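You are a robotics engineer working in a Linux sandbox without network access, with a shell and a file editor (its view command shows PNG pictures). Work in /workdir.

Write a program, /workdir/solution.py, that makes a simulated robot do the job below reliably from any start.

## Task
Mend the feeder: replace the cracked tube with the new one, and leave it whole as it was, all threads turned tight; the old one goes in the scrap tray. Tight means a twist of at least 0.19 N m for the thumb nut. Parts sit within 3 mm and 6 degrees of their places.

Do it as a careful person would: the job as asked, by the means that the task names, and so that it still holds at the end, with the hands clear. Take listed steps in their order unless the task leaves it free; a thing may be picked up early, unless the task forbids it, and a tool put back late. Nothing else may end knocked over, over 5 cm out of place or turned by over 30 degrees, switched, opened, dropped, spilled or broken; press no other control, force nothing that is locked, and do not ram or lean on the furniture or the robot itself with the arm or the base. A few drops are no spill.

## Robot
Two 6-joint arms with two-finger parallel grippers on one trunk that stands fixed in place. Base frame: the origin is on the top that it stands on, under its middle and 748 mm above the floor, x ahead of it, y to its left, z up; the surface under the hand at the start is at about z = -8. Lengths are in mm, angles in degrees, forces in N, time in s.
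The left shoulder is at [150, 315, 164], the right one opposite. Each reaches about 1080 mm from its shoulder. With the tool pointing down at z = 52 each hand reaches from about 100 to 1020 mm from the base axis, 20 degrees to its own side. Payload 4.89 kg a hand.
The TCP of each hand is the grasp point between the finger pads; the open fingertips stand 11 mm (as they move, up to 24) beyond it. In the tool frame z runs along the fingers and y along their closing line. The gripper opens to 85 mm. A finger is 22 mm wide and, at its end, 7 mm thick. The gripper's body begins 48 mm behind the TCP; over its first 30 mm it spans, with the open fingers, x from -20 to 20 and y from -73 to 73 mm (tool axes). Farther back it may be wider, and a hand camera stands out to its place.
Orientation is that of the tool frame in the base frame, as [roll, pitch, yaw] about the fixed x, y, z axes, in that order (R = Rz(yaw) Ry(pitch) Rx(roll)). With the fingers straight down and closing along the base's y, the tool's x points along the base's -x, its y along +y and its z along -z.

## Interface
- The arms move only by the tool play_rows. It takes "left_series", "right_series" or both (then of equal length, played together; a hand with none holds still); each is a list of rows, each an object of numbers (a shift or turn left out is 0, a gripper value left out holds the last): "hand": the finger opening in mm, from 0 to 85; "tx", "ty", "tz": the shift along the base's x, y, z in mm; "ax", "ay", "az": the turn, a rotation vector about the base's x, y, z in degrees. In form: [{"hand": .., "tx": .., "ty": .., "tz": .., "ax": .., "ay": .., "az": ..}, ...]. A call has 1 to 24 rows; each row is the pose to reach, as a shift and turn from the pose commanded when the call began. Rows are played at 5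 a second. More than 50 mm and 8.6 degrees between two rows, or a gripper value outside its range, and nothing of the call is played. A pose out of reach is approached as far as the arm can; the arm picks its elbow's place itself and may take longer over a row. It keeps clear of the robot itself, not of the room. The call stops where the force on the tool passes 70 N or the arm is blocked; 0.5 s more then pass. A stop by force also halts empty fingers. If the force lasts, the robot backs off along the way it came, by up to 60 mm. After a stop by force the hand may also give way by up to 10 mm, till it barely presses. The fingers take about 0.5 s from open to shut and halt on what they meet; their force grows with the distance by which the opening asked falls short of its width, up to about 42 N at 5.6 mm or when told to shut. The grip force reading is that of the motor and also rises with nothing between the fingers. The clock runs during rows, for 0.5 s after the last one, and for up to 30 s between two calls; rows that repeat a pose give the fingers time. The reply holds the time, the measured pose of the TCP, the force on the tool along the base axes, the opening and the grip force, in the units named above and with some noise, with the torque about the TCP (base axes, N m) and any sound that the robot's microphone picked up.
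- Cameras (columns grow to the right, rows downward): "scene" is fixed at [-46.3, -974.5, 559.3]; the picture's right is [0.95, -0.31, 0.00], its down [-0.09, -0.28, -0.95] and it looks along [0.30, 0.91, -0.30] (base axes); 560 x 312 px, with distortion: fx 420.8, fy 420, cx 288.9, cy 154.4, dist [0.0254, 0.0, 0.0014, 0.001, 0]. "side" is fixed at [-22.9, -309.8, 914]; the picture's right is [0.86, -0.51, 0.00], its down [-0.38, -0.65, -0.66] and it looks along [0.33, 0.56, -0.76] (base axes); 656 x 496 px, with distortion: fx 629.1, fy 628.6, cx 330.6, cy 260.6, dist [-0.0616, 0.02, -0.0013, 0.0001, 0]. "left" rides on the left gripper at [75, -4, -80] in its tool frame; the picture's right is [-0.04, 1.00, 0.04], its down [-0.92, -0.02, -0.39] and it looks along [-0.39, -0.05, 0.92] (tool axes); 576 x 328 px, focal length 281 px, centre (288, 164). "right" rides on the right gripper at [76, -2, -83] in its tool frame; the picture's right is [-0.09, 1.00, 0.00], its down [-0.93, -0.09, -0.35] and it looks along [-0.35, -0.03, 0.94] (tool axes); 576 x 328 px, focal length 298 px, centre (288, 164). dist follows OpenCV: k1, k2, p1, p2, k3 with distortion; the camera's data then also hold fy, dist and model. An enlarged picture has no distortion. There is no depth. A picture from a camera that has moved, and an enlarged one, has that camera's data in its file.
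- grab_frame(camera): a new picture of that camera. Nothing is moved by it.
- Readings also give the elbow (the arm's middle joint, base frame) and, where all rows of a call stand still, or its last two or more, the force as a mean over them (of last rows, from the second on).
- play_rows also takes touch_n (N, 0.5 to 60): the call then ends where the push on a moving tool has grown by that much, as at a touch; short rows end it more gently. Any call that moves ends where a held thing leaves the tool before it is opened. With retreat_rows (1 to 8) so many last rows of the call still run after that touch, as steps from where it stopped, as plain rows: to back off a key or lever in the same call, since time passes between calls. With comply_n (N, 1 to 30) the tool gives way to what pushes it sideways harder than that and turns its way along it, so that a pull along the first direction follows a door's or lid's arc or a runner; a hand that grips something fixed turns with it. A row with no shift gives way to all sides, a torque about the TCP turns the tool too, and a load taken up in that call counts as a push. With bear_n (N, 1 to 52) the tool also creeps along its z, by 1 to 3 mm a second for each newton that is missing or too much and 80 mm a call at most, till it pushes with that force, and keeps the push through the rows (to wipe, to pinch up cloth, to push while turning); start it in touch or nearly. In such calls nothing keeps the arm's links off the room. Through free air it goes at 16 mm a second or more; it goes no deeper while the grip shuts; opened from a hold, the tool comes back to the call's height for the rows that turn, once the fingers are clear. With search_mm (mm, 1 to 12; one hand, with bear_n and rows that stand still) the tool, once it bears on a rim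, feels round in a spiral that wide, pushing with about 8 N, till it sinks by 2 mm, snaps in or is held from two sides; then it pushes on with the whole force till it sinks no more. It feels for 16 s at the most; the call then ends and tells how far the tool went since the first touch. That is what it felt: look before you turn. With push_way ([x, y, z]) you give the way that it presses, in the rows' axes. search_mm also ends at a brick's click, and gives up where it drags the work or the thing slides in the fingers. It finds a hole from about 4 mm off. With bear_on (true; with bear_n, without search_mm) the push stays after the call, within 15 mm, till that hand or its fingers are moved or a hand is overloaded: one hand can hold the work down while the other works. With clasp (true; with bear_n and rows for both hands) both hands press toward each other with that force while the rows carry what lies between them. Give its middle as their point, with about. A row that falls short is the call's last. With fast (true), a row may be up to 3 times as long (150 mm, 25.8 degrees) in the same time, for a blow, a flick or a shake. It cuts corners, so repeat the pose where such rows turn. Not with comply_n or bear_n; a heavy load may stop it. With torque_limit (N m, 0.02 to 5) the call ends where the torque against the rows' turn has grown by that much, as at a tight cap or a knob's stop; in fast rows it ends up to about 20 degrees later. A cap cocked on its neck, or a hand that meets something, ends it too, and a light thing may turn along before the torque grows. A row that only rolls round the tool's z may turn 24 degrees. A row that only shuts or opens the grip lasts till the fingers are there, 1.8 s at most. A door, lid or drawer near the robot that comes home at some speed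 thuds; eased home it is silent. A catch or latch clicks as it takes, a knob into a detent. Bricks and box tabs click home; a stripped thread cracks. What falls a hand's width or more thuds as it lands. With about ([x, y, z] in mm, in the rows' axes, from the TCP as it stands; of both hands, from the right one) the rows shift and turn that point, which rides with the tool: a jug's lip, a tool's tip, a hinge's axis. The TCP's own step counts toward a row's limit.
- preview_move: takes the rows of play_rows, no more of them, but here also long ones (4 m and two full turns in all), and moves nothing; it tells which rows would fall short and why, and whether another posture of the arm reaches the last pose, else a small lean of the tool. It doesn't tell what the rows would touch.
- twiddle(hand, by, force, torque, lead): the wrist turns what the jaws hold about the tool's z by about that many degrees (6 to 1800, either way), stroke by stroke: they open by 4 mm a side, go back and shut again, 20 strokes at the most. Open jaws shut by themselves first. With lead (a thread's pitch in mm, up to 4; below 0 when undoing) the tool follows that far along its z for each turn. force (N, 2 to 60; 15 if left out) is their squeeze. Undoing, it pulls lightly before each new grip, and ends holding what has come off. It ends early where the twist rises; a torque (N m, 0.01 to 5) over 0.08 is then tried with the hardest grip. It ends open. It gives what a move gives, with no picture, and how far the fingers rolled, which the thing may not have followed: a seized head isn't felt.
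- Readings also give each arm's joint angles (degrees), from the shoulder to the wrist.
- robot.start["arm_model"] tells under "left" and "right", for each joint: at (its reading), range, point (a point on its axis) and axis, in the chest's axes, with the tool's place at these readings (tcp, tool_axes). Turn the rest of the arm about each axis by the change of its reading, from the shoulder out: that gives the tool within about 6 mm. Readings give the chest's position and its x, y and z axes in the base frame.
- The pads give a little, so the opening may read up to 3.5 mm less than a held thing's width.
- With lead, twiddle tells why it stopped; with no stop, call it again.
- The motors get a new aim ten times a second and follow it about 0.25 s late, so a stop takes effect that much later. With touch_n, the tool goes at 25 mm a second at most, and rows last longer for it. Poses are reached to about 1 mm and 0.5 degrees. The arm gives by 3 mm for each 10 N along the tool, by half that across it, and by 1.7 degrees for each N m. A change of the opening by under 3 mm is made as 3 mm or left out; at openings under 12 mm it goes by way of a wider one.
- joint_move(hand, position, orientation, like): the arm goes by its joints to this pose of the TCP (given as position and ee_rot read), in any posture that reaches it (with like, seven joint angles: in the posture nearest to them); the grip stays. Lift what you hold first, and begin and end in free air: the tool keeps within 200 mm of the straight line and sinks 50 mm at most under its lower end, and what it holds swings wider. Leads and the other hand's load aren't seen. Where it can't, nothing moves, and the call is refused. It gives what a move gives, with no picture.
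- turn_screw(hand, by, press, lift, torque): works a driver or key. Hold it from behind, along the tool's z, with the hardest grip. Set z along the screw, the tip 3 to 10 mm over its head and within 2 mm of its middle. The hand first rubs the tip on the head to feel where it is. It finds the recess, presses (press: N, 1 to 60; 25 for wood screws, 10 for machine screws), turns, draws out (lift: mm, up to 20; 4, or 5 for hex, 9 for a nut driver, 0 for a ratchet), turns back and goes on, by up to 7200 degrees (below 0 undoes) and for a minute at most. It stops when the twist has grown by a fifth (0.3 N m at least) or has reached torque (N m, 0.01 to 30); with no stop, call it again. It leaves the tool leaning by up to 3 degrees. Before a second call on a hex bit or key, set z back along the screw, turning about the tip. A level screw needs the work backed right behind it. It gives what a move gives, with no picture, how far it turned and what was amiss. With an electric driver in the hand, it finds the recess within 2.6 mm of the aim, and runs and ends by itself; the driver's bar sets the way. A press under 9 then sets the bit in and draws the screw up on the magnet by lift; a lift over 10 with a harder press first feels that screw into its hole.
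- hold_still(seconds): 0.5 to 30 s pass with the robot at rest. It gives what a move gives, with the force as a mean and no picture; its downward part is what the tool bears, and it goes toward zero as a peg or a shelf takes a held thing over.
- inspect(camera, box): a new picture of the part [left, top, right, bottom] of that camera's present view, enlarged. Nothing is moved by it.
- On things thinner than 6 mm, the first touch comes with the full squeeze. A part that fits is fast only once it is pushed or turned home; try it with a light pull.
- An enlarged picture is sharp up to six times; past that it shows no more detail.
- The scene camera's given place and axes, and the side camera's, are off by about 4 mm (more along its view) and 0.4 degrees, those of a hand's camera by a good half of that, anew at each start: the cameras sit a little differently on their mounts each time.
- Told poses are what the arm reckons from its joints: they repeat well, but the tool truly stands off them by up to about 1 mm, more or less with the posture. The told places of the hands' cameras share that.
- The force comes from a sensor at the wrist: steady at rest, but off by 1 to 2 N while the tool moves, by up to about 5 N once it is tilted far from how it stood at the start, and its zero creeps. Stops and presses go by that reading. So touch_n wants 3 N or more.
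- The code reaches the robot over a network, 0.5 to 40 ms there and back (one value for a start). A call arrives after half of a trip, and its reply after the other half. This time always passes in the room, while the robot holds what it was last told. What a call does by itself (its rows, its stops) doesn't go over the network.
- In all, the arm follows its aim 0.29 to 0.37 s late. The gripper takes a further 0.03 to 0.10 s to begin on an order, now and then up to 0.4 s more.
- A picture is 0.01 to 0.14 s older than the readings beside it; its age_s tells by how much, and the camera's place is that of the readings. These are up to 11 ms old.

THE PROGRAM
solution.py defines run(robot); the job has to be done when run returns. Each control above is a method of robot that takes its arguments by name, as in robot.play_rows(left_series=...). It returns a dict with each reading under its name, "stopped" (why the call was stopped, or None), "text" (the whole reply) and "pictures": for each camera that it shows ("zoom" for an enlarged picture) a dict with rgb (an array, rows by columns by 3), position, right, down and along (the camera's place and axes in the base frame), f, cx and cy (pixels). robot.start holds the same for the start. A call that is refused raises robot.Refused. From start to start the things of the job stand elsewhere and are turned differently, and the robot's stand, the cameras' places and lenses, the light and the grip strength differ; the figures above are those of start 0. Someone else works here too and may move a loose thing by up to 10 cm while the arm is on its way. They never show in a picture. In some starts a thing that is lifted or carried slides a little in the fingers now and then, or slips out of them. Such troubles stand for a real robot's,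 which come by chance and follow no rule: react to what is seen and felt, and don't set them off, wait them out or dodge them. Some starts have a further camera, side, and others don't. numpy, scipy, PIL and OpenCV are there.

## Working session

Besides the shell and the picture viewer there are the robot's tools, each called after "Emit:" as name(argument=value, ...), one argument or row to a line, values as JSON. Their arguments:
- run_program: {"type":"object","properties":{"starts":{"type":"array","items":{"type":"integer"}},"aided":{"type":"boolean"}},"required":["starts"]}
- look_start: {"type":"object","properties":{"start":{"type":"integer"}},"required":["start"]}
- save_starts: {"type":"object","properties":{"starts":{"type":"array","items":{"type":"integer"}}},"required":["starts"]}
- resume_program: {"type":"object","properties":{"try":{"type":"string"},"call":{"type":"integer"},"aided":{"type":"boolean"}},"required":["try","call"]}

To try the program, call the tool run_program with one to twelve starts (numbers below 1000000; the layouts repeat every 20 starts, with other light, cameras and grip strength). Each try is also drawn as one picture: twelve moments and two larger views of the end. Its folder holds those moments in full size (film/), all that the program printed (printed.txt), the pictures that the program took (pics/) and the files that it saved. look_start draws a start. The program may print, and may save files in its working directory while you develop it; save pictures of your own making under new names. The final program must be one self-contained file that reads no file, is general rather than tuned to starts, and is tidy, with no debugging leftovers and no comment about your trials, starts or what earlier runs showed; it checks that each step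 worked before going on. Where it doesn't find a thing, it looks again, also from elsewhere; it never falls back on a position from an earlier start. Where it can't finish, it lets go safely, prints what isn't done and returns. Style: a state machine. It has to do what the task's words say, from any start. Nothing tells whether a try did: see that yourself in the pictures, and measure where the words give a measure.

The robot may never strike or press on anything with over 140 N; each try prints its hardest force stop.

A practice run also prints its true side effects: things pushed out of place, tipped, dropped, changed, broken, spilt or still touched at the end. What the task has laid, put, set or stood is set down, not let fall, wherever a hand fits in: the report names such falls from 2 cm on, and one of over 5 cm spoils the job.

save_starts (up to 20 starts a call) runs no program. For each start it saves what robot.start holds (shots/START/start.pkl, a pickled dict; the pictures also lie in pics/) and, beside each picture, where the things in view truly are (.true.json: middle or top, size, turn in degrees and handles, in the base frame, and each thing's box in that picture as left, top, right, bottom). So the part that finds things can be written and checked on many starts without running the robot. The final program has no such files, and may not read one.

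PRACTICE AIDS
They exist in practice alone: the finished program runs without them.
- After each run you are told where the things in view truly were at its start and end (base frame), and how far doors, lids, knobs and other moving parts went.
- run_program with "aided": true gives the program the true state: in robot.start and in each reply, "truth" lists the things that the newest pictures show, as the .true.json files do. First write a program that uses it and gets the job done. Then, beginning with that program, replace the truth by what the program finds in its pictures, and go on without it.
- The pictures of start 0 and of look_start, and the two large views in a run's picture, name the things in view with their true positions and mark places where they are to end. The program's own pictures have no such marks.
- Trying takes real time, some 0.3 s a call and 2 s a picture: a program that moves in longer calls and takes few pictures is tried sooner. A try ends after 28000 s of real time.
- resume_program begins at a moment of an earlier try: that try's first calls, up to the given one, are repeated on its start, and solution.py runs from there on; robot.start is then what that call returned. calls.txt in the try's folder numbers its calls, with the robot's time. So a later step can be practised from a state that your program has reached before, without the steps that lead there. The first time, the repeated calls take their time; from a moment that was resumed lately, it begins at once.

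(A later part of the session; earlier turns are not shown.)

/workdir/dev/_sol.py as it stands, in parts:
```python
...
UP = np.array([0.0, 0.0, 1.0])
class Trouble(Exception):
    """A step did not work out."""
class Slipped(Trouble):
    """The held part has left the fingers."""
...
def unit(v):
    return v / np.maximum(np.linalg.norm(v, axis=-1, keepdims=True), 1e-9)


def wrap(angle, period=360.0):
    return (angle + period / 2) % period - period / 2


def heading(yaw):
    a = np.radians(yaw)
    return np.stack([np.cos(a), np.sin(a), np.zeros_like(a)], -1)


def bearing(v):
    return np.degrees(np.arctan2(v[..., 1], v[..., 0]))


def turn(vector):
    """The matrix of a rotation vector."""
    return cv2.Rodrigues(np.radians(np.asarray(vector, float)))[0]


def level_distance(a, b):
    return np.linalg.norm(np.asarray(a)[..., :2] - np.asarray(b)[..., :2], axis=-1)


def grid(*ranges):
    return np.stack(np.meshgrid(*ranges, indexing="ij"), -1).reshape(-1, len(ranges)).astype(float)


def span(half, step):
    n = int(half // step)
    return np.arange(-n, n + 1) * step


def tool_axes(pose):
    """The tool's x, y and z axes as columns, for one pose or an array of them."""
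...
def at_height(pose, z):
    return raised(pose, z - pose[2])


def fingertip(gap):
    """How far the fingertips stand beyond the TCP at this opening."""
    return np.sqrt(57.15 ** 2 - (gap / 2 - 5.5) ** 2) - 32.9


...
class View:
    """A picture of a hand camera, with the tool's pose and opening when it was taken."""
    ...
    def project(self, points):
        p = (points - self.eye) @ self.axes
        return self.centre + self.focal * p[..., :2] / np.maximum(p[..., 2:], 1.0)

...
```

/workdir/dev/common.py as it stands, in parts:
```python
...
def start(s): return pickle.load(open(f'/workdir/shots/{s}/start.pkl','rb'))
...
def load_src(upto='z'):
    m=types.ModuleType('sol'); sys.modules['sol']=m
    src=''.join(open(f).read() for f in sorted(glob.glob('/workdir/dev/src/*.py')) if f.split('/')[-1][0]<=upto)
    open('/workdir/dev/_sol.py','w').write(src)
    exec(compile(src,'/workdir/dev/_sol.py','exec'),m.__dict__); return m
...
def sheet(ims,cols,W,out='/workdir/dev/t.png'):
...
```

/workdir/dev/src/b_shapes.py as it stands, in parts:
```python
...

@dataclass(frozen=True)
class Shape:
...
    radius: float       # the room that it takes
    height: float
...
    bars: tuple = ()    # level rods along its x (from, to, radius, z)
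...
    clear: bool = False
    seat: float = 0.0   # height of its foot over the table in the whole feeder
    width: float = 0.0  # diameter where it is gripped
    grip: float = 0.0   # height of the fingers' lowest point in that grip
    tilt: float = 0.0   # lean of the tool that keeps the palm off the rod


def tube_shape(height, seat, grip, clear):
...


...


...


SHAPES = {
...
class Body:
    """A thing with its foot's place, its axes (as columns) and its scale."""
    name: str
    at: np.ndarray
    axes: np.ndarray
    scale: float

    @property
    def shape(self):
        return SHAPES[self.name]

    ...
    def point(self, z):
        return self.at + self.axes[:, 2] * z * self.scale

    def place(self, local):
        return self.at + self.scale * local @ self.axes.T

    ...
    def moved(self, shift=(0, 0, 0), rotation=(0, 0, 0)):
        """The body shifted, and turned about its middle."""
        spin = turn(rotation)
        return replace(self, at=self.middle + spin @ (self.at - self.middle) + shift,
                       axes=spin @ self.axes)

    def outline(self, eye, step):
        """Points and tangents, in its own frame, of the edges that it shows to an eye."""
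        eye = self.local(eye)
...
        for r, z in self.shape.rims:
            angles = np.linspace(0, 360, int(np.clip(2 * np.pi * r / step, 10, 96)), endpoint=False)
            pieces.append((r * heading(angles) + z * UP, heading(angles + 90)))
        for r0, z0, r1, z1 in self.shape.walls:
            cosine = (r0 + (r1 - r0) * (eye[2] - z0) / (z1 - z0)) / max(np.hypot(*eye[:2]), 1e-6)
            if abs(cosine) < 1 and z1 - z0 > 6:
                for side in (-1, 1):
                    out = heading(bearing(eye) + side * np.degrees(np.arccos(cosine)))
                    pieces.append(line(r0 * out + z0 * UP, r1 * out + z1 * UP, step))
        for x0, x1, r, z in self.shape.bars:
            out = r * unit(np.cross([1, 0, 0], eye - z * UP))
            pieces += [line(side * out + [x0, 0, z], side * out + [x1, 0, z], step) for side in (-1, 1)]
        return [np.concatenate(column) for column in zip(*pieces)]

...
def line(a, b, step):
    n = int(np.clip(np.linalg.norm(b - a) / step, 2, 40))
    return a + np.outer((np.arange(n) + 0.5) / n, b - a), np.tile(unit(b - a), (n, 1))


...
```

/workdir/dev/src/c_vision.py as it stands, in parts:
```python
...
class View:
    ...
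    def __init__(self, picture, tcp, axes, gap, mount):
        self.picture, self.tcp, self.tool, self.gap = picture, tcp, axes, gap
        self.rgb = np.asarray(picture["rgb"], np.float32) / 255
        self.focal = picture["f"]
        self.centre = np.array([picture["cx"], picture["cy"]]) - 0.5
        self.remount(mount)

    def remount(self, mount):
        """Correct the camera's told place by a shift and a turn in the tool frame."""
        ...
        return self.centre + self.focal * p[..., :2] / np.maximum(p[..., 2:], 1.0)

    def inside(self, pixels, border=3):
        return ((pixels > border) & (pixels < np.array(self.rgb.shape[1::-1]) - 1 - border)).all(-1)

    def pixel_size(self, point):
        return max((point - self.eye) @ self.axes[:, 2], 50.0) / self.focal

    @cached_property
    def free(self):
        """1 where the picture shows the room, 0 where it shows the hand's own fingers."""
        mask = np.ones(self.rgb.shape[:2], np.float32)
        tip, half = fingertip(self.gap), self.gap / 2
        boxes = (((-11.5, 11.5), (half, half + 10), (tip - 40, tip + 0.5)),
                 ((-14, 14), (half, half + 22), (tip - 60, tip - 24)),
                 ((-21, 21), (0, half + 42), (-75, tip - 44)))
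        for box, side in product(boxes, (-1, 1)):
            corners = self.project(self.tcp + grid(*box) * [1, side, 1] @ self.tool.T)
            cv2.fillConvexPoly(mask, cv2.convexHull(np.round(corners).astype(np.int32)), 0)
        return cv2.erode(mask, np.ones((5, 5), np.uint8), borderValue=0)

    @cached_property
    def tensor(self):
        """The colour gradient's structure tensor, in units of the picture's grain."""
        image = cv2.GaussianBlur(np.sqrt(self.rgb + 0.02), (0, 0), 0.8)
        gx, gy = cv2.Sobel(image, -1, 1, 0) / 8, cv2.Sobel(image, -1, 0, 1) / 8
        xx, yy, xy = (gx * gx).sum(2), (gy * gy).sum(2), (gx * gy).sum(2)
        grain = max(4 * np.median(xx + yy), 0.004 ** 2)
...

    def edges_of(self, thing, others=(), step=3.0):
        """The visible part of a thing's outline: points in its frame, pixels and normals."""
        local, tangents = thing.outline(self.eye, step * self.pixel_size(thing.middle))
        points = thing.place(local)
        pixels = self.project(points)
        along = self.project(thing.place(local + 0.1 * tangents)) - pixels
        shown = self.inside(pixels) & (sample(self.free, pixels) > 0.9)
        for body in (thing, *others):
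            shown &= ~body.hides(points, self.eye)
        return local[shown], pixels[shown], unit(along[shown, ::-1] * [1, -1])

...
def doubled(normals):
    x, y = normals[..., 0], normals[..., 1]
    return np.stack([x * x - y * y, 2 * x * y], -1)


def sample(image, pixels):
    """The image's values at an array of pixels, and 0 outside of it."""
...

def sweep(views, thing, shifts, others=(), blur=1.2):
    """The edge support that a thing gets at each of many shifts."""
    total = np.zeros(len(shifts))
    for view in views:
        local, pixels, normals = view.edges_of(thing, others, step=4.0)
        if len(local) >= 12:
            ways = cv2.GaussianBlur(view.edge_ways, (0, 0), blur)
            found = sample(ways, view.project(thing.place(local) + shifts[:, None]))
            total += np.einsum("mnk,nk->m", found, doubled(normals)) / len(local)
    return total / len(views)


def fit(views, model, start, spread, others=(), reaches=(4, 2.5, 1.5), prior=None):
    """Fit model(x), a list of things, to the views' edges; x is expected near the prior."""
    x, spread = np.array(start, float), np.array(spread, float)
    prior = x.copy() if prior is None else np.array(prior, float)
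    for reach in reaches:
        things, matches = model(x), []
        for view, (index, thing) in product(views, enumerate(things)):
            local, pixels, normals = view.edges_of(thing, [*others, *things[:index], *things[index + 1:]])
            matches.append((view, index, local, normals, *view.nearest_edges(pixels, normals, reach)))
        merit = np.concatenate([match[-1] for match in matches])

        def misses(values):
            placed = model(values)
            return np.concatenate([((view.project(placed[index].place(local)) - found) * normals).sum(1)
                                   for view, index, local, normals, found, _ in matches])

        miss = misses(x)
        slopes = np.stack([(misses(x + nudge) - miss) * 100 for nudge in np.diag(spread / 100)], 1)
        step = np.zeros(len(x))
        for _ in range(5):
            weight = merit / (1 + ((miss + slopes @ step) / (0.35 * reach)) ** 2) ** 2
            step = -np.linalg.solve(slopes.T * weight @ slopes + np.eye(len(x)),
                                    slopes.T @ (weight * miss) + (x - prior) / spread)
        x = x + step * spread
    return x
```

```bash
cd /workdir/dev; python3 - <<'E'
import re
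s=open('src/b_shapes.py').read()
a=s.index('@dataclass(frozen=True)\nclass Shape'); b=s.index('@dataclass(frozen=True)\nclass Body')
s=s[:a]+'''@dataclass(frozen=True)
class Shape:
    """A thing at scale 1, measured along its axis from its foot."""
    radius: float       # the room that it takes
    height: float
    walls: tuple = ()   # cone frusta (lower radius, lower z, upper radius, upper z)
    rims: tuple = ()    # circular edges (radius, z)
    bars: tuple = ()    # level rods along its x (from, to, radius, z)
    lines: tuple = ()   # straight edges (from, to)
    tint: str = ""
    clear: bool = False
    seat: float = 0.0   # height of its foot over the table in the whole feeder
    width: float = 0.0  # diameter where it is gripped
    grip: float = 0.0   # height of the fingers' lowest point in that grip
    tilt: float = 0.0   # lean of the tool that keeps the palm off the rod


def tube_shape(height, seat, grip, clear):
    return Shape(23.6, height, walls=((23.55, 0, 23.55, height),),
                 rims=tuple(product((23.5, 21.1), (0.0, height))), clear=clear,
                 seat=seat, width=47.1, grip=grip, tilt=45)


def loop(*corners):
    return tuple(zip(corners, corners[1:] + corners[:1]))


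def square(half, z):
    return loop((half, half, z), (-half, half, z), (-half, -half, z), (half, -half, z))


SHAPES = {
    "dish": Shape(72.5, 170.5, walls=((71, 0, 71, 5), (25.5, 5, 25.5, 16), (2.9, 21, 2.9, 169.3)),
                  rims=((72, 20.7), (68.1, 20.7), (25.5, 16)), tint="green"),
    "cracked tube": tube_shape(55.8, seat=16.3, grip=25, clear=False),
    "new tube": tube_shape(55.8, seat=16.3, grip=25, clear=True),
    "collar": Shape(60, 20.4, walls=((19.9, 0, 19.9, 5.5), (25.8, 5.5, 25.8, 14.9), (19.9, 14.9, 19.9, 20.4)),
                    rims=((19.7, 0.3), (25.8, 5.5), (25.8, 14.9), (16.4, 20.4)),
                    bars=((27, 58, 3.2, 10.2), (-58, -27, 3.2, 10.2)),
                    tint="green", seat=66.6, width=51.6, grip=3, tilt=45),
    "short tube": tube_shape(39.2, seat=81.5, grip=12, clear=True),
    "ring": Shape(26, 13, walls=((19.9, 0, 19.9, 5.6), (25.9, 5.6, 25.9, 13)),
                  rims=((25.9, 5.6), (25.9, 13), (16.4, 13), (7, 13), (19.7, 0), (16.4, 0), (7, 0)),
                  seat=115.2, width=51.6, grip=3.5),
    "roof": Shape(52, 38.9, walls=((52, 0, 52, 2.1), (52, 2.1, 11.9, 21.5), (11.9, 21.5, 11.9, 38.4)),
                  rims=((52, 0.2), (52, 2.1), (11.9, 21.5), (11.8, 38.3), (3.3, 38.8)),
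                  tint="green", seat=120.8, width=23.8, grip=24),
    "nut": Shape(12, 28, walls=((12, 0, 12, 14),), rims=((11.95, 0), (11.95, 14)),
                 seat=159.7, width=24, grip=2.5),
    "tray": Shape(80, 27, lines=square(61, 27) + square(57, 27), tint="dark"),
    "leaflet": Shape(210, 262, tint="pale",
                     lines=loop((0, 207, 2), (0, -207, 2), (132, -207, 262), (132, 207, 262))),
}
FOUND_ORDER = ("dish", "cracked tube", "collar", "short tube", "ring", "roof", "nut")
MENDED_ORDER = ("dish", "new tube", "collar", "short tube", "ring", "roof", "nut")


'''+s[b:]
s=s.replace('''        pieces = []
        for r, z in self.shape.rims''','''        pieces = [line(np.array(a), np.array(b), step) for a, b in self.shape.lines]
        for r, z in self.shape.rims''').replace('"""A round part with its foot','"""A thing with its foot')
open('src/b_shapes.py','w').write(s)
E
cat > src/e_arm.py <<'E'
# ---------------------------------------------------------------------- arms

UPPER_ARM, FOREARM, WRIST, HAND = 425.0, 392.0, 100.0, 242.0
SHOULDER_OFFSET, FOREARM_OFFSET, WRIST_OFFSET = 138.0, 7.0, 134.0
ROLL_LIMIT, ELBOW_LIMITS = 168.0, (20.0, 160.0)
MAST = np.array([(0, 0, 25, 68), (0, 0, 90, 62), (-55, 0, 110, 45)]
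                + [(-0.3 * rise, 0, 120 + rise, 36) for rise in range(0, 900, 45)], float)


def chain(a, b, radius, count):
    """Balls (x, y, z, radius) along the links from a to b."""
    centres = a[:, None] + (b - a)[:, None] * np.linspace(0, 1, count)[:, None]
    return np.concatenate([centres, np.full(centres.shape[:2] + (1,), float(radius))], -1)


def carried(balls, poses):
    """Balls given in the tool frame, at each of the poses."""
    centres = poses[:, None, :3] + np.einsum("nij,kj->nki", tool_axes(poses), balls[:, :3])
    return np.concatenate([centres, np.broadcast_to(balls[:, 3:], centres.shape[:2] + (1,))], -1)


def ball_gap(a, b):
    """The least gap between two sets of balls, for each pose."""
    between = np.linalg.norm(a[:, :, None, :3] - b[:, None, :, :3], axis=-1)
    return (between - a[:, :, None, 3] - b[:, None, :, 3]).min((1, 2))


def gripper_balls(gap):
    tip, half = fingertip(gap), gap / 2
    finger = [(x, half + 4, tip - back, 6.5) for x in (-6, 6) for back in (5, 16)]
    finger += [(0, half + 9, tip - 32, 14), (0, half + 16, tip - 52, 20), (0, half / 2 + 34, -62, 22)]
    body = [(0, 0, -72, 26), (0, 0, -105, 42), (-45, 0, -105, 28), (52, 0, -112, 16), (82, 0, -96, 26)]
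    return np.array(finger + [(x, -y, z, r) for x, y, z, r in finger] + body, float)


class Arm:
    """One arm: where its links are at a tool pose, its readings, and its plain moves."""

    def __init__(self, robot, side):
        self.robot, self.side = robot, side
        self.base = np.add(robot.start["arm_model"][side]["point"][0], robot.start["chest position"])
        self.inward = -np.sign(self.base[1])
        self.mount = np.zeros(6)
        self.calibrated = False
        self.least_gap = None
        self.read(robot.start)
        self.aim, self.aim_axes = self.tcp, self.axes
        picture = robot.start["pictures"][side]
        self.camera = {key: np.asarray(picture[key]) @ self.axes for key in ("right", "down", "along")}
        self.camera_place = (picture["position"] - self.tcp) @ self.axes
        self.lens = picture

    def posture(self, poses):
        """The links as balls (near the base, middle, wrist), the roll, and the joints' slack."""
        axes = tool_axes(poses)
        tool_x, tool_z = axes[..., 0], axes[..., 2]
        wrist = poses[:, :3] - HAND * tool_z
        reach = level_distance(wrist, self.base)
        pan = bearing(wrist - self.base) - self.inward * np.degrees(
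            np.arcsin(np.minimum(WRIST_OFFSET / reach, 1)))
        ahead, aside = heading(pan), heading(pan + 90 * self.inward)
        hinge = unit(np.cross(tool_z, aside)) * self.inward
        knuckle = wrist - WRIST * hinge
        end = knuckle - WRIST_OFFSET * aside
        length = np.linalg.norm(end - self.base, axis=1)
        bend = np.arccos(np.clip((length ** 2 - UPPER_ARM ** 2 - FOREARM ** 2) / (2 * UPPER_ARM * FOREARM), -1, 1))
        lean = (np.arctan2(((end - self.base) * ahead).sum(1), end[:, 2] - self.base[2])
                - np.arctan2(FOREARM * np.sin(bend), UPPER_ARM + FOREARM * np.cos(bend)))[:, None]
        base = np.tile(self.base, (len(poses), 1))
        elbow = base + UPPER_ARM * (ahead * np.sin(lean) + UP * np.cos(lean))
        roll = np.degrees(np.arctan2((np.cross(tool_x, hinge) * tool_z).sum(1), -(tool_x * hinge).sum(1)))
        slack = np.min([ROLL_LIMIT - np.abs(roll), np.degrees(bend) - ELBOW_LIMITS[0],
                        ELBOW_LIMITS[1] - np.degrees(bend), reach - 1.5 * WRIST_OFFSET], 0)
        near = [chain(base - 130 * UP, base, 70, 3), chain(base, base + 160 * aside, 62, 4),
                chain(base + SHOULDER_OFFSET * aside, elbow + SHOULDER_OFFSET * aside, 54, 10)]
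        middle = [chain(elbow + 150 * aside, elbow + FOREARM_OFFSET * aside, 60, 3),
                  chain(elbow + FOREARM_OFFSET * aside, end + FOREARM_OFFSET * aside, 44, 9)]
        far = [chain(end - 15 * aside, knuckle, 46, 4), chain(knuckle - 22 * hinge, wrist, 46, 4),
               chain(wrist - 22 * tool_z, wrist + 110 * tool_z, 44, 4)]
        return [np.concatenate(links, 1) for links in (near, middle, far)], pan, roll, slack

    def balls(self, pose):
        links = self.posture(pose[None])[0] + [carried(gripper_balls(85), pose[None])]
        return np.concatenate(links, 1)[0]

    def unwound(self, poses):
        """The same poses, with the yaws that the wrist reaches without passing its stop."""
        _, pan, roll, _ = self.posture(poses)
        poses = poses.copy()
        poses[:, 3] = pan - roll + wrap(poses[:, 3] - pan + roll)
        return poses

    def read(self, reply):
        own = {key[len(self.side) + 1:]: value for key, value in reply.items() if key.startswith(self.side)}
        self.tcp = np.array(own["position"], float)
        self.axes = Rotation.from_euler("xyz", own["ee_rot"], degrees=True).as_matrix()
        self.gap = own["finger_gap"]
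        self.force = np.array(own.get("mean force", own["contact_force"]), float)
        self.twist = own["moment"][2]
        yaw = bearing(self.axes[:, 1]) - 90
        tilt = np.degrees(np.arctan2(self.axes[:, 2] @ heading(yaw), -self.axes[2, 2]))
        self.pose = self.unwound(np.array([[*self.tcp, yaw, tilt]]))[0]

    def play(self, poses, gap=None, **options):
        """Play poses as rows, or with None stand still. Returns why the call stopped, if it did."""
        rows = []
        for pose in poses:
            values = np.zeros(6)
            if pose is not None:
                spin = Rotation.from_matrix(tool_axes(pose) @ self.aim_axes.T).as_rotvec(degrees=True)
                values = np.r_[pose[:3] - self.aim, spin]
            rows.append(values)
        return self.play_shifts(rows, gap, **options)

    def play_shifts(self, shifts, gap=None, **options):
        rows = [dict(zip(("tx", "ty", "tz", "ax", "ay", "az"), map(float, shift))) for shift in shifts]
        if gap is not None:
            rows[0]["hand"] = float(np.clip(gap, 0, 85))
        reply = self.robot.play_rows(**{self.side + "_series": rows}, **options)
        self.read(reply)
        self.aim, self.aim_axes = self.aim + shifts[-1][:3], turn(shifts[-1][3:]) @ self.aim_axes
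        trust = 1.0 if reply["stopped"] or np.linalg.norm(self.tcp - self.aim) > 2 else 0.25
        lag = Rotation.from_matrix(self.axes @ self.aim_axes.T).as_rotvec(degrees=True)
        self.aim, self.aim_axes = self.aim + trust * (self.tcp - self.aim), turn(trust * lag) @ self.aim_axes
        if self.least_gap is not None and self.gap < self.least_gap:
            self.least_gap = None
            raise Slipped("the part slipped out of the fingers")
        return reply["stopped"]

    def move(self, goal, step=40.0, gap=None, **options):
        """Go straight to a pose. Returns whether a touch that was asked for ended the move."""
        poses = between(self.pose, goal, step, 7.5)[1:]
        for first in range(0, len(poses), 20):
            stopped = self.play(poses[first:first + 20], gap, **options)
            if stopped and "touch_n" not in options:
                raise Trouble(f"the {self.side} arm was held up: {stopped}")
            if stopped:
                return True
        if np.linalg.norm(self.tcp - goal[:3]) > 10:
            raise Trouble(f"the {self.side} arm fell short of its goal")
        return False

    def feel(self, goal, step=5.0, force=6.0):
        return self.move(goal, step, touch_n=force)

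    def settle(self, goal):
        """Go to a pose, and correct until the tool stands right over it."""
        for _ in range(4):
            self.move(goal, 10)
            if level_distance(self.tcp, goal) < 0.45:
                break

    def set_gap(self, gap):
        self.least_gap = None
        self.play([None, None], gap)

    def rest(self):
        self.play([None] * 3)

    def view(self, points=None):
        """A new picture, enlarged round the points if any are given."""
        if points is not None:
            told = {key: self.axes @ axis for key, axis in self.camera.items()}
            told["position"] = self.tcp + self.axes @ self.camera_place
            whole = View({**self.lens, **told}, self.tcp, self.axes, self.gap, self.mount)
            pixels = np.clip(whole.project(points), 0, whole.rgb.shape[1::-1])
            if np.ptp(pixels, axis=0).min() > 16:
                box = [int(value) for value in (*pixels.min(0), *pixels.max(0))]
                picture = self.robot.inspect(camera=self.side, box=box)["pictures"]["zoom"]
                return View(picture, self.tcp, self.axes, self.gap, self.mount)
        picture = self.robot.grab_frame(camera=self.side)["pictures"][self.side]
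        return View(picture, self.tcp, self.axes, self.gap, self.mount)


def between(a, b, step, turn_step):
    count = max(np.linalg.norm((b - a)[:3]) / step, np.linalg.norm((b - a)[3:]) / turn_step, 1)
    return np.linspace(a, b, int(np.ceil(count)) + 1)


E
cat > g3.py <<'E'
from common import *
S=load_src()
class R: pass
ims=[]
for s in range(20):
    r=R(); r.start=start(s); arms=[S.Arm(r,h) for h in('left','right')]
    if s<4:
      for a in arms: print(s,a.base,[np.round(q,1) for q in a.posture(a.pose[None])[1:]],r.start[a.side+'_joint angles'])
    print(s,[(np.round(a.camera_place).tolist(),np.round(a.camera['along'],2).tolist(),a.lens['f'],a.lens['rgb'].shape[:2]) for a in arms])
    for ss,cam in ((1,'side'),(8,'scene'),(9,'side'),(16,'scene')):
        if ss!=s: continue
        p=r.start['pictures'][cam]; im=p['rgb'][...,::-1].copy()
        B=np.vstack([a.balls(a.pose) for a in arms]+[S.MAST])
        d=(B[:,:3]-p['position'])@np.array([p['right'],p['down'],p['along']]).T
        for q,rad in zip(d,B[:,3]):
            if q[2]>100: cv2.circle(im,(int(p['cx']+p['f']*q[0]/q[2]),int(p['cy']+p['f']*q[1]/q[2])),int(p['f']*rad/q[2]),(0,255,0),1)
        ims.append((im,str(s)))
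sheet(ims,2,700)
E
python3 g3.py
```

```text
0 [ 60. 420. 164.] [array([40.7]), array([40.7]), array([51.7])] [-40.7, -27.5, 0.0, 108.3, 80.9, 90.0, -40.7]
0 [  60. -420.  164.] [array([40.9]), array([40.9]), array([48.1])] [40.9, 9.0, 0.0, 68.0, 76.9, 89.9, 40.8]
0 [([75.0, -2.0, -80.0], [-0.39, -0.05, 0.92], 281.0, (328, 576)), ([76.0, -1.0, -83.0], [-0.35, -0.03, 0.94], 298.1, (328, 576))]
1 [ 59.9 420.1 164. ] [array([18.8]), array([18.9]), array([68.3])] [-18.8, -16.3, 0.0, 91.6, 75.4, 90.0, -18.9]
1 [  59.9 -419.9  164. ] [array([41.3]), array([41.3]), array([50.6])] [41.3, 9.0, 0.0, 70.6, 79.6, 89.9, 41.3]
1 [([84.0, -3.0, -84.0], [-0.39, -0.04, 0.92], 299.6, (328, 576)), ([82.0, -2.0, -83.0], [-0.43, -0.02, 0.9], 296.2, (328, 576))]
2 [ 60.2 420.1 163.9] [array([37.3]), array([37.3]), array([66.8])] [-37.3, -10.0, 0.0, 93.3, 83.3, 90.1, -37.3]
2 [  60.2 -419.9  163.9] [array([42.5]), array([42.5]), array([61.4])] [42.5, 9.5, 0.0, 81.4, 90.8, 90.0, 42.5]
2 [([78.0, 8.0, -85.0], [-0.4, -0.06, 0.91], 273.1, (328, 576)), ([81.0, 0.0, -83.0], [-0.45, 0.04, 0.89], 261.9, (328, 576))]
3 [ 60.2 420.  163.9] [array([-26.1]), array([-26.2]), array([55.7])] [26.1, 4.7, 0.0, 75.7, 80.5, 90.0, 26.1]
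3 [  60.2 -420.   163.9] [array([-17.9]), array([-17.9]), array([69.3])] [-18.0, -12.2, 0.0, 90.7, 78.5, 89.9, -18.0]
3 [([78.0, 6.0, -82.0], [-0.46, 0.07, 0.89], 302.5, (328, 576)), ([78.0, 0.0, -87.0], [-0.5, 0.04, 0.86], 327.2, (328, 576))]
4 [([80.0, 2.0, -85.0], [-0.47, -0.04, 0.88], 280.5, (328, 576)), ([80.0, 1.0, -82.0], [-0.43, 0.02, 0.9], 287.3, (328, 576))]
5 [([77.0, 6.0, -83.0], [-0.39, -0.01, 0.92], 292.7, (328, 576)), ([76.0, -0.0, -86.0], [-0.46, -0.01, 0.89], 266.2, (328, 576))]
6 [([83.0, 3.0, -82.0], [-0.45, 0.02, 0.89], 277.1, (328, 576)), ([84.0, -4.0, -87.0], [-0.42, -0.01, 0.91], 312.2, (328, 576))]
7 [([75.0, 2.0, -81.0], [-0.38, 0.04, 0.92], 292.5, (328, 576)), ([85.0, 1.0, -87.0], [-0.48, 0.04, 0.87], 275.8, (328, 576))]
8 [([83.0, 0.0, -83.0], [-0.45, 0.02, 0.89], 309.2, (328, 576)), ([76.0, -2.0, -85.0], [-0.37, 0.04, 0.93], 288.4, (328, 576))]
9 [([77.0, 6.0, -83.0], [-0.38, -0.04, 0.92], 296.6, (328, 576)), ([82.0, -1.0, -81.0], [-0.36, -0.02, 0.93], 270.1, (328, 576))]
10 [([74.0, 7.0, -80.0], [-0.5, 0.01, 0.87], 278.0, (328, 576)), ([78.0, 7.0, -86.0], [-0.49, -0.05, 0.87], 293.3, (328, 576))]
11 [([74.0, 7.0, -81.0], [-0.44, 0.03, 0.9], 304.2, (328, 576)), ([85.0, 5.0, -86.0], [-0.38, -0.07, 0.92], 270.9, (328, 576))]
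12 [([76.0, -3.0, -80.0], [-0.37, 0.05, 0.93], 308.8, (328, 576)), ([77.0, -4.0, -88.0], [-0.41, -0.04, 0.91], 323.6, (328, 576))]
13 [([77.0, 3.0, -81.0], [-0.47, 0.07, 0.88], 289.5, (328, 576)), ([84.0, 7.0, -86.0], [-0.4, 0.07, 0.91], 325.4, (328, 576))]
14 [([80.0, 4.0, -84.0], [-0.38, 0.02, 0.93], 261.1, (328, 576)), ([78.0, 1.0, -87.0], [-0.47, -0.02, 0.88], 261.0, (328, 576))]
15 [([79.0, 2.0, -86.0], [-0.35, 0.02, 0.94], 296.3, (328, 576)), ([79.0, 6.0, -87.0], [-0.46, 0.03, 0.89], 288.1, (328, 576))]
16 [([83.0, 5.0, -84.0], [-0.45, -0.07, 0.89], 264.9, (328, 576)), ([76.0, -3.0, -82.0], [-0.48, -0.05, 0.88], 322.1, (328, 576))]
17 [([74.0, 7.0, -82.0], [-0.5, -0.01, 0.86], 301.8, (328, 576)), ([81.0, -4.0, -84.0], [-0.36, -0.02, 0.93], 303.2, (328, 576))]
18 [([75.0, 1.0, -85.0], [-0.48, 0.01, 0.88], 316.5, (328, 576)), ([78.0, 0.0, -81.0], [-0.39, -0.07, 0.92], 296.0, (328, 576))]
19 [([77.0, 6.0, -86.0], [-0.51, -0.06, 0.86], 263.7, (328, 576)), ([76.0, 2.0, -82.0], [-0.49, 0.06, 0.87], 309.9, (328, 576))]
```

View /workdir/dev/t.png

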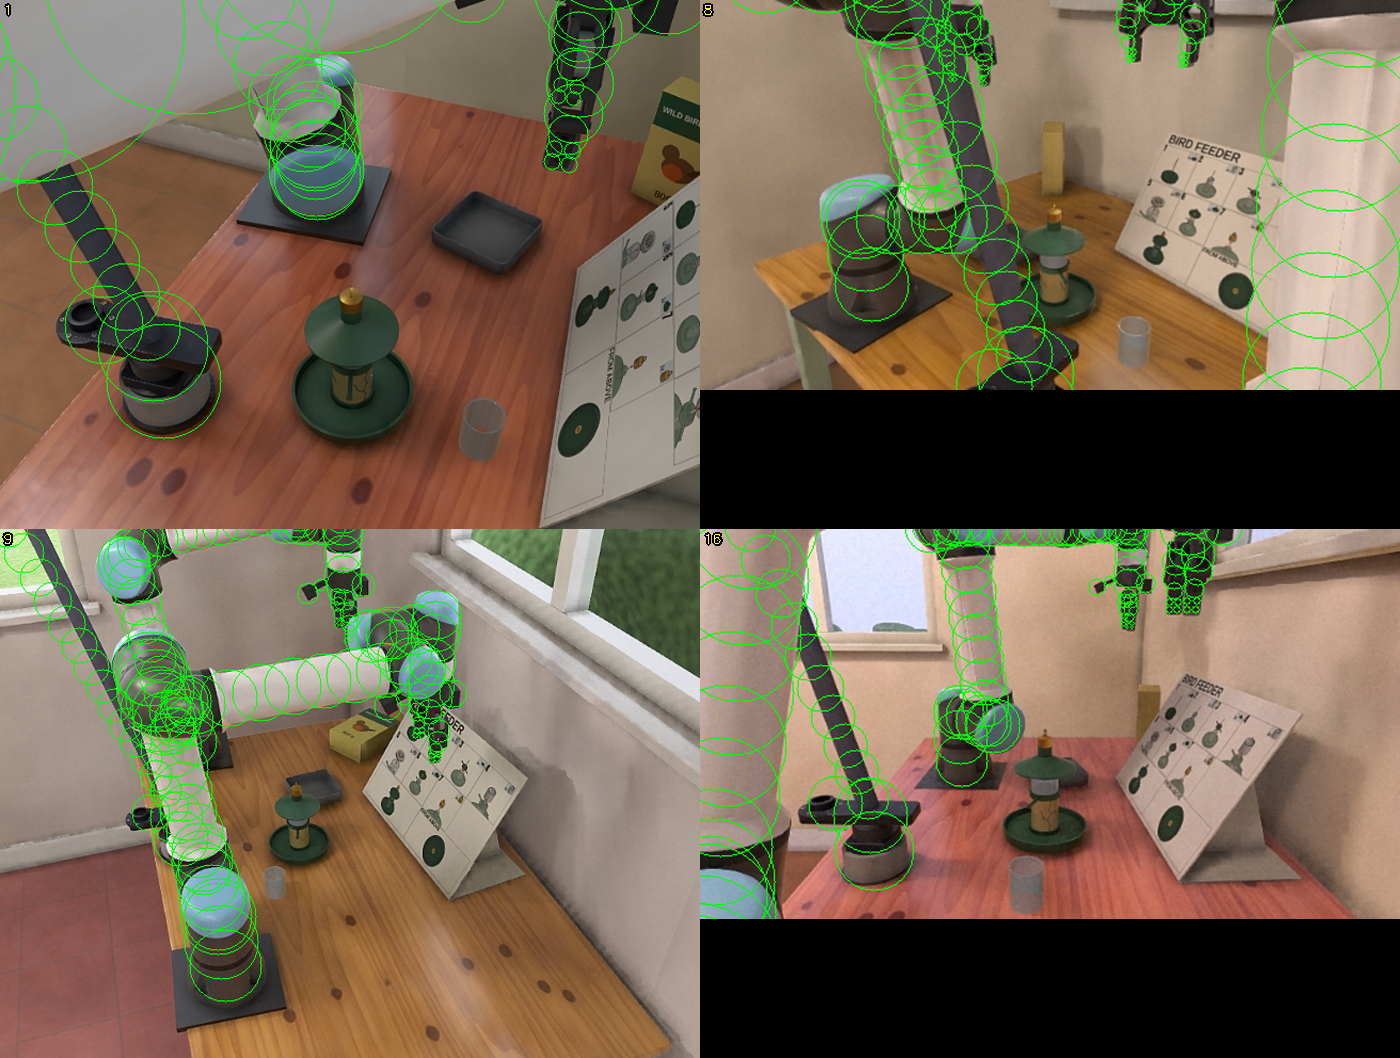

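```bash
cd /workdir/dev; python3 - <<'E'
s=open('src/e_arm.py').read()
s=s.replace("[(0, 0, 25, 68), (0, 0, 90, 62), (-55, 0, 110, 45)]","[(0, 0, 25, 68), (0, 0, 90, 62), (-70, 0, 105, 42), (40, 0, 100, 38)]")
open('src/e_arm.py','w').write(s)
s=open('src/b_shapes.py').read()
s=s.replace('''    lines: tuple = ()   # straight edges (from, to)
''','''    lines: tuple = ()   # straight edges (from, to)
    hoops: tuple = ()   # further bulk to keep off (inner radius, outer radius, lower z, upper z)
''')
s=s.replace('''(25.5, 16)), tint="green"),''','''(25.5, 16)), hoops=((68, 72.5, 0, 21),), tint="green"),''')
s=s.replace('''                 seat=159.7,''','''                 hoops=((0, 8, 14, 28),), seat=159.7,''')
s=s.replace('''lines=square(61, 27) + square(57, 27), tint="dark"),''','''lines=square(61, 27) + square(57, 27),
                  hoops=((0, 66, 0, 4), (50, 66, 0, 32)), tint="dark"),''')
s=s.replace('''    def outline(self''','''    def seen_from(self, origin, axes):
        """The body in the frame that has this origin and these axes."""
        return replace(self, at=(self.at - origin) @ axes, axes=axes.T @ self.axes)

    def riding_on(self, origin, axes):
        return replace(self, at=origin + axes @ self.at, axes=axes @ self.axes)

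    def corners(self, margin=0.0):
        r, extra = self.shape.radius + margin, margin / 2
        return self.place(grid((-r, r), (-r, r), (-extra, self.shape.height + extra)))

    def balls(self):
        """Small balls (x, y, z, radius) over its outermost edges."""
        local = [(r - 3) * heading(np.arange(0, 360, 30.0)) + np.clip(z, 3, self.shape.height - 3) * UP
                 for wall in self.shape.walls for r, z in (wall[:2], wall[2:])]
        local += [np.linspace((x0, 0, z), (x1, 0, z), 4) for x0, x1, _, z in self.shape.bars]
        points = self.place(np.concatenate(local))
        return np.c_[points, np.full(len(points), 4.0)]

    def distance(self, points):
        x, y, z = np.moveaxis(self.local(points), -1, 0)
        if self.name == "leaflet":
            beyond = np.array([0.45 * z - 0.89 * x, np.abs(y) - 210, z - self.shape.height])
            return self.scale * np.linalg.norm(np.maximum(beyond, 0), axis=0) - 8
        r = np.maximum(np.abs(x), np.abs(y)) if self.name == "tray" else np.hypot(x, y)
        hoops = [(0, max(r0, r1), z0, z1) for r0, z0, r1, z1 in self.shape.walls] + list(self.shape.hoops)
        gaps = [np.hypot(r - np.clip(r, r0, r1), z - np.clip(z, z0, z1)) for r0, r1, z0, z1 in hoops]
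        gaps += [np.hypot(x - np.clip(x, x0, x1), np.hypot(y, z - z0)) - r0 - 1
                 for x0, x1, r0, z0 in self.shape.bars]
        return self.scale * np.min(gaps, 0)

    def outline(self''')
open('src/b_shapes.py','w').write(s)

s=open('src/c_vision.py').read()
s=s.replace('''    def edges_of(self''','''    @cached_property
    def tints(self):
        """How much each pixel looks like green plastic, the dark tray or pale paper."""
        smooth = cv2.GaussianBlur(self.rgb, (0, 0), 1.2) + 0.02
        red, green, blue = np.moveaxis(smooth, 2, 0)
        grey = np.clip((smooth.min(2) / smooth.max(2) - 0.5) / 0.15, 0, 1)
        light = smooth.max(2) / np.median(smooth.max(2))
        return {"green": np.clip((green / np.maximum(red, blue) - 1.05) / 0.12, 0, 1) * self.free,
                "dark": grey * np.clip((0.8 - light) / 0.2, 0, 1) * self.free,
                "pale": grey * np.clip((light - 0.7) / 0.2, 0, 1) * self.free}

    def edges_of(self''')
a=s.index('def sweep('); b=s.index('def fit(')
s=s[:a]+'''def sweep(views, thing, shifts, others=(), slack=1.0):
    """How well a thing matches the views at each of many shifts, give or take slack mm."""
    total = np.zeros(len(shifts))
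    for view in views:
        local, _, normals = view.edges_of(thing, others)
        if len(local) < 12:
            continue
        stride = len(local) // 80 + 1
        points, normals = thing.place(local[::stride]), normals[::stride]
        pixels = view.project(points + shifts[:, None])
        found = sample(view.blurred_ways(slack / view.pixel_size(thing.middle)), pixels)
        total += np.einsum("mnk,nk->m", found, doubled(normals)) / len(points)
        if thing.shape.tint:
            middle = pixels.mean(1, keepdims=True)
            within, around = (sample(view.tints[thing.shape.tint], middle + size * (pixels - middle)).mean(1)
                              for size in (0.85, 1.25))
            total += 0.5 * (within - around)
    return total / len(views)


'''+s[b:]
s=s.replace('''    def edges_of(self''','''    def blurred_ways(self, pixels):
        blur = round(float(np.clip(pixels, 1, 4)) * 2) / 2
        if blur not in self.blurs:
            self.blurs[blur] = cv2.GaussianBlur(self.edge_ways, (0, 0), blur)
        return self.blurs[blur]

    def edges_of(self''').replace('''        self.remount(mount)

    def remount''','''        self.blurs = {}
        self.remount(mount)

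    def remount''')
s+='''def refine(views, thing, shift, rotation=(0, 0, 0), growth=0.0, others=(), reaches=(4, 2.5, 1.5)):
    """A thing fitted to the views, free by about that much shift, rotation and growth."""
    spread = np.r_[shift, rotation, growth]
    loose = np.flatnonzero(spread)

    def model(values):
        x = np.zeros(7)
        x[loose] = values
        return [replace(thing.moved(x[:3], x[3:6]), scale=thing.scale + x[6])]

    return model(fit(views, model, np.zeros(len(loose)), spread[loose], others, reaches))[0]


def level_shifts(half, step):
    return grid(span(half, step), span(half, step), [0])


def best_match(views, guesses, shifts, others=(), slack=1.0):
    """The score and the placing of the guess that, shifted, matches the views best."""
    scores = np.array([sweep(views, guess, shifts, others, slack) for guess in guesses])
    which, where = np.unravel_index(scores.argmax(), scores.shape)
    return scores.max(), guesses[which].moved(shifts[where])


def search(views, guesses, area, step, others=()):
    """The likeliest placings in an area (x0, x1, y0, y1) of guesses that stand at x = y = 0."""
    tile = 120.0
    centres = grid(*(np.arange(low + tile / 2, high + tile / 2, tile) for low, high in (area[:2], area[2:])), [0])
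    shifts = level_shifts(tile / 2, step)
    matches = [best_match(views, [guess.moved(centre) for guess in guesses], shifts, others, step / 2)
               for centre in centres]
    found = []
    for _, thing in sorted(matches, key=lambda match: -match[0]):
        if all(level_distance(thing.middle, other.middle) > 25 for other in found):
            found.append(thing)
    return found


def support(views, thing, others=()):
    return float(np.mean([view.support(thing, others) for view in views]))


'''
open('src/c_vision.py','w').write(s)
E
cat > src/f_plan.py <<'E'
# ------------------------------------------------------------------ planning

MARGIN = 5.0
STAND_OFF = 70.0
YAWS = np.arange(0, 360, 10.0)


def backed_off(poses, distance=STAND_OFF):
    poses = poses.copy()
    poses[..., :3] -= distance * tool_axes(poses)[..., 2]
    return poses


def poses_holding(point, place, yaws, tilt):
    """Tool poses that bring a point of the tool frame to a place."""
    poses = np.zeros((len(yaws), 5))
    poses[:, 3], poses[:, 4] = yaws, tilt
    poses[:, :3] = place - tool_axes(poses) @ point
    return poses


def standing_poses(held, place, yaws):
    """Tool poses that stand a held part upright with its foot at a place."""
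    axis = held.axes[:, 2]
    return poses_holding(held.at, place, yaws, np.degrees(np.arctan2(-axis[0], -axis[2])))


def grip_width(part):
    return part.shape.width * part.scale


def opening(part):
    return min(grip_width(part) + 22, 85)


def grip_poses(part):
    """Tool poses that grip a standing part."""
    yaws = YAWS
    if part.shape.bars:
        yaws = bearing(part.axes[:, 0]) + grid((0, 180), span(40, 10)).sum(1)
    lowest = np.array([11 * np.sign(part.shape.tilt), 0, fingertip(grip_width(part))])
    return poses_holding(lowest, part.point(part.shape.grip), yaws, part.shape.tilt)


class Room:
    """What is known to stand on the table, and the room that it leaves to the arms."""

    def __init__(self, arms):
        self.arms = arms
        self.things = {}
        self.table = 0.0

    def others(self, *names):
        return [thing for name, thing in self.things.items() if name not in names]

    def distance(self, balls, skip=()):
        """The least gap between balls and the things, for each pose."""
        centres, radii = balls[..., :3], balls[..., 3]
        gaps = [thing.distance(centres) for thing in self.others(*skip)]
        work_depth = max(thing.at[0] for thing in self.others("leaflet")) + 110
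        gaps.append(np.maximum(max(work_depth, 400) - centres[..., 0], centres[..., 2] - 210))
        gaps.append(self.things["leaflet"].at[0] + 170 - centres[..., 0])
        return (np.min(gaps, 0) - radii).min(1)

    def clearance(self, arm, poses, gap, held=None, skip=()):
        """The free room round an arm at each pose; its hand may come near the things in skip."""
        (near, middle, far), _, _, slack = arm.posture(poses)
        hand = carried(np.concatenate([gripper_balls(gap)] + ([held.balls()] if held else [])), poses)
        links = np.concatenate([near[:, 3:], middle, far], 1)
        other = next(other for other in self.arms if other is not arm)
        fixed = np.concatenate([MAST, other.balls(other.rest_pose)])[None]
        return np.min([self.distance(hand, skip), self.distance(links) - 8, 3 * slack + MARGIN,
                       ball_gap(np.concatenate([links, hand], 1), fixed) - 15,
                       ball_gap(np.concatenate([far[:, 4:], hand], 1), near) - 15], 0)

    def best_pose(self, arm, stages, gap, held=None, skip=(), extra_cost=0.0):
        """Of several ways through the same stages (arrays of poses), the first pose of the best."""
        stages = [arm.unwound(poses) for poses in stages]
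        room = np.min([self.clearance(arm, poses, gap, held, skip) for poses in stages], 0)
        cost = 0.08 * np.abs(stages[0][:, 3] - arm.pose[3]) - np.minimum(room, 25) + extra_cost
        cost[room < MARGIN] = np.inf
        return stages[0][cost.argmin()] if np.isfinite(cost.min()) else None

    def route(self, arm, goal, gap, held=None):
        """The corners of a free way from the arm's pose to a goal."""
        start = arm.pose
        needed = min(15, self.clearance(arm, np.array([start, goal]), gap, held).min() - 1)
        top = max(start[2], goal[2])
        outward = np.r_[unit(((start + goal) / 2 - np.r_[arm.base, 0, 0])[:2]), 0, 0, 0]
        ways = [[goal]] + [[at_height(start, top + rise), at_height(goal, top + rise), goal]
                           for rise in (0, 50, 110, 200)]
        for rise, swerve in product((0, 110, 200, 320), (0, 90, -90, 180)):
            first, last = at_height(start, min(top + rise, 680)), at_height(goal, min(top + rise, 680))
            ways.append([first, (first + last) / 2 * [1, 1, 1, 1, 0] + swerve * outward, last, goal])
        for z in (330, 420, 520):
            ways.append([at_height(start, z), at_height(goal, z), goal])
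            ways.append([at_height(start, z), at_height(arm.rest_pose, z) + [80, 0, 0, 0, 0], at_height(goal, z), goal])
        for way in ways:
            if all(self.clearance(arm, between(a, b, 15, 5), gap, held).min() >= needed
                   for a, b in zip([start] + way, way)):
                return [b for a, b in zip([start] + way, way) if np.abs(b - a).max() > 1]
        raise Trouble("no free way was found for the arm")

    def free_spots(self, part):
        """Places on the bare table where a part can be put by, the best first."""
        leaflet, dish = self.things["leaflet"], self.things["dish"]
        feet = [leaflet.place(np.array([0, y, 0])) for y in (-200, 200)]
        feet += [arm.base for arm in self.arms] + [thing.at for thing in self.others()]
        table = cv2.convexHull(np.float32(feet)[:, :2].copy())
        spots = grid(np.arange(110, 480, 15), span(400, 15), [self.table])
        spots = spots[[cv2.pointPolygonTest(table, tuple(spot[:2]), True) > 30 for spot in spots]]
        room = np.min([thing.distance(spots + 10 * UP) for thing in self.others()]
                      + [level_distance(spots, arm.base) - 130 for arm in self.arms]
                      + [level_distance(spots, MAST[0]) - 80], 0) - part.shape.radius * part.scale
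        cost = 0.2 * level_distance(spots, dish.at) - np.minimum(room, 25 if part.name == "roof" else 55)
        return [spots[index] for index in np.argsort(cost) if room[index] > 12]


E
python3 - <<'E'
s=open('/workdir/dev/src/e_arm.py').read()
s=s.replace('''        self.lens = picture
''','''        self.lens = picture
        self.pitch = np.degrees(np.arctan2(-self.camera["along"][0], self.camera["along"][2]))
        self.rest_pose = np.array([310, -230 * self.inward, 670, 0, 10 - self.pitch])
''')
open('/workdir/dev/src/e_arm.py','w').write(s)
E
cat src/[a-f]*.py > ../solution.py; cat >> ../solution.py <<'E'
import pickle
def run(robot):
    arms=[Arm(robot,s) for s in('right','left')]
    for a in arms:
        a.move(a.pose+[-25,0,max(0,430-a.pose[2]),0,0]); 
    for a in arms: a.move(a.rest_pose)
    out={}
    for a in arms:
        for n,pts in (('full',None),('area',grid((-20,500),(-450,560),(0,)))):
            v=a.view(pts); out[a.side,n]=(v.picture,v.tcp,v.tool,v.gap)
    pickle.dump(out,open('survey.pkl','wb'))
    T=robot.start['truth']+robot.hold_still(seconds=0.5)['truth']
    pickle.dump({t['name']:t for t in T if 'centre' in t},open('truth.pkl','wb'))
E
```

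```text
(no output)
```

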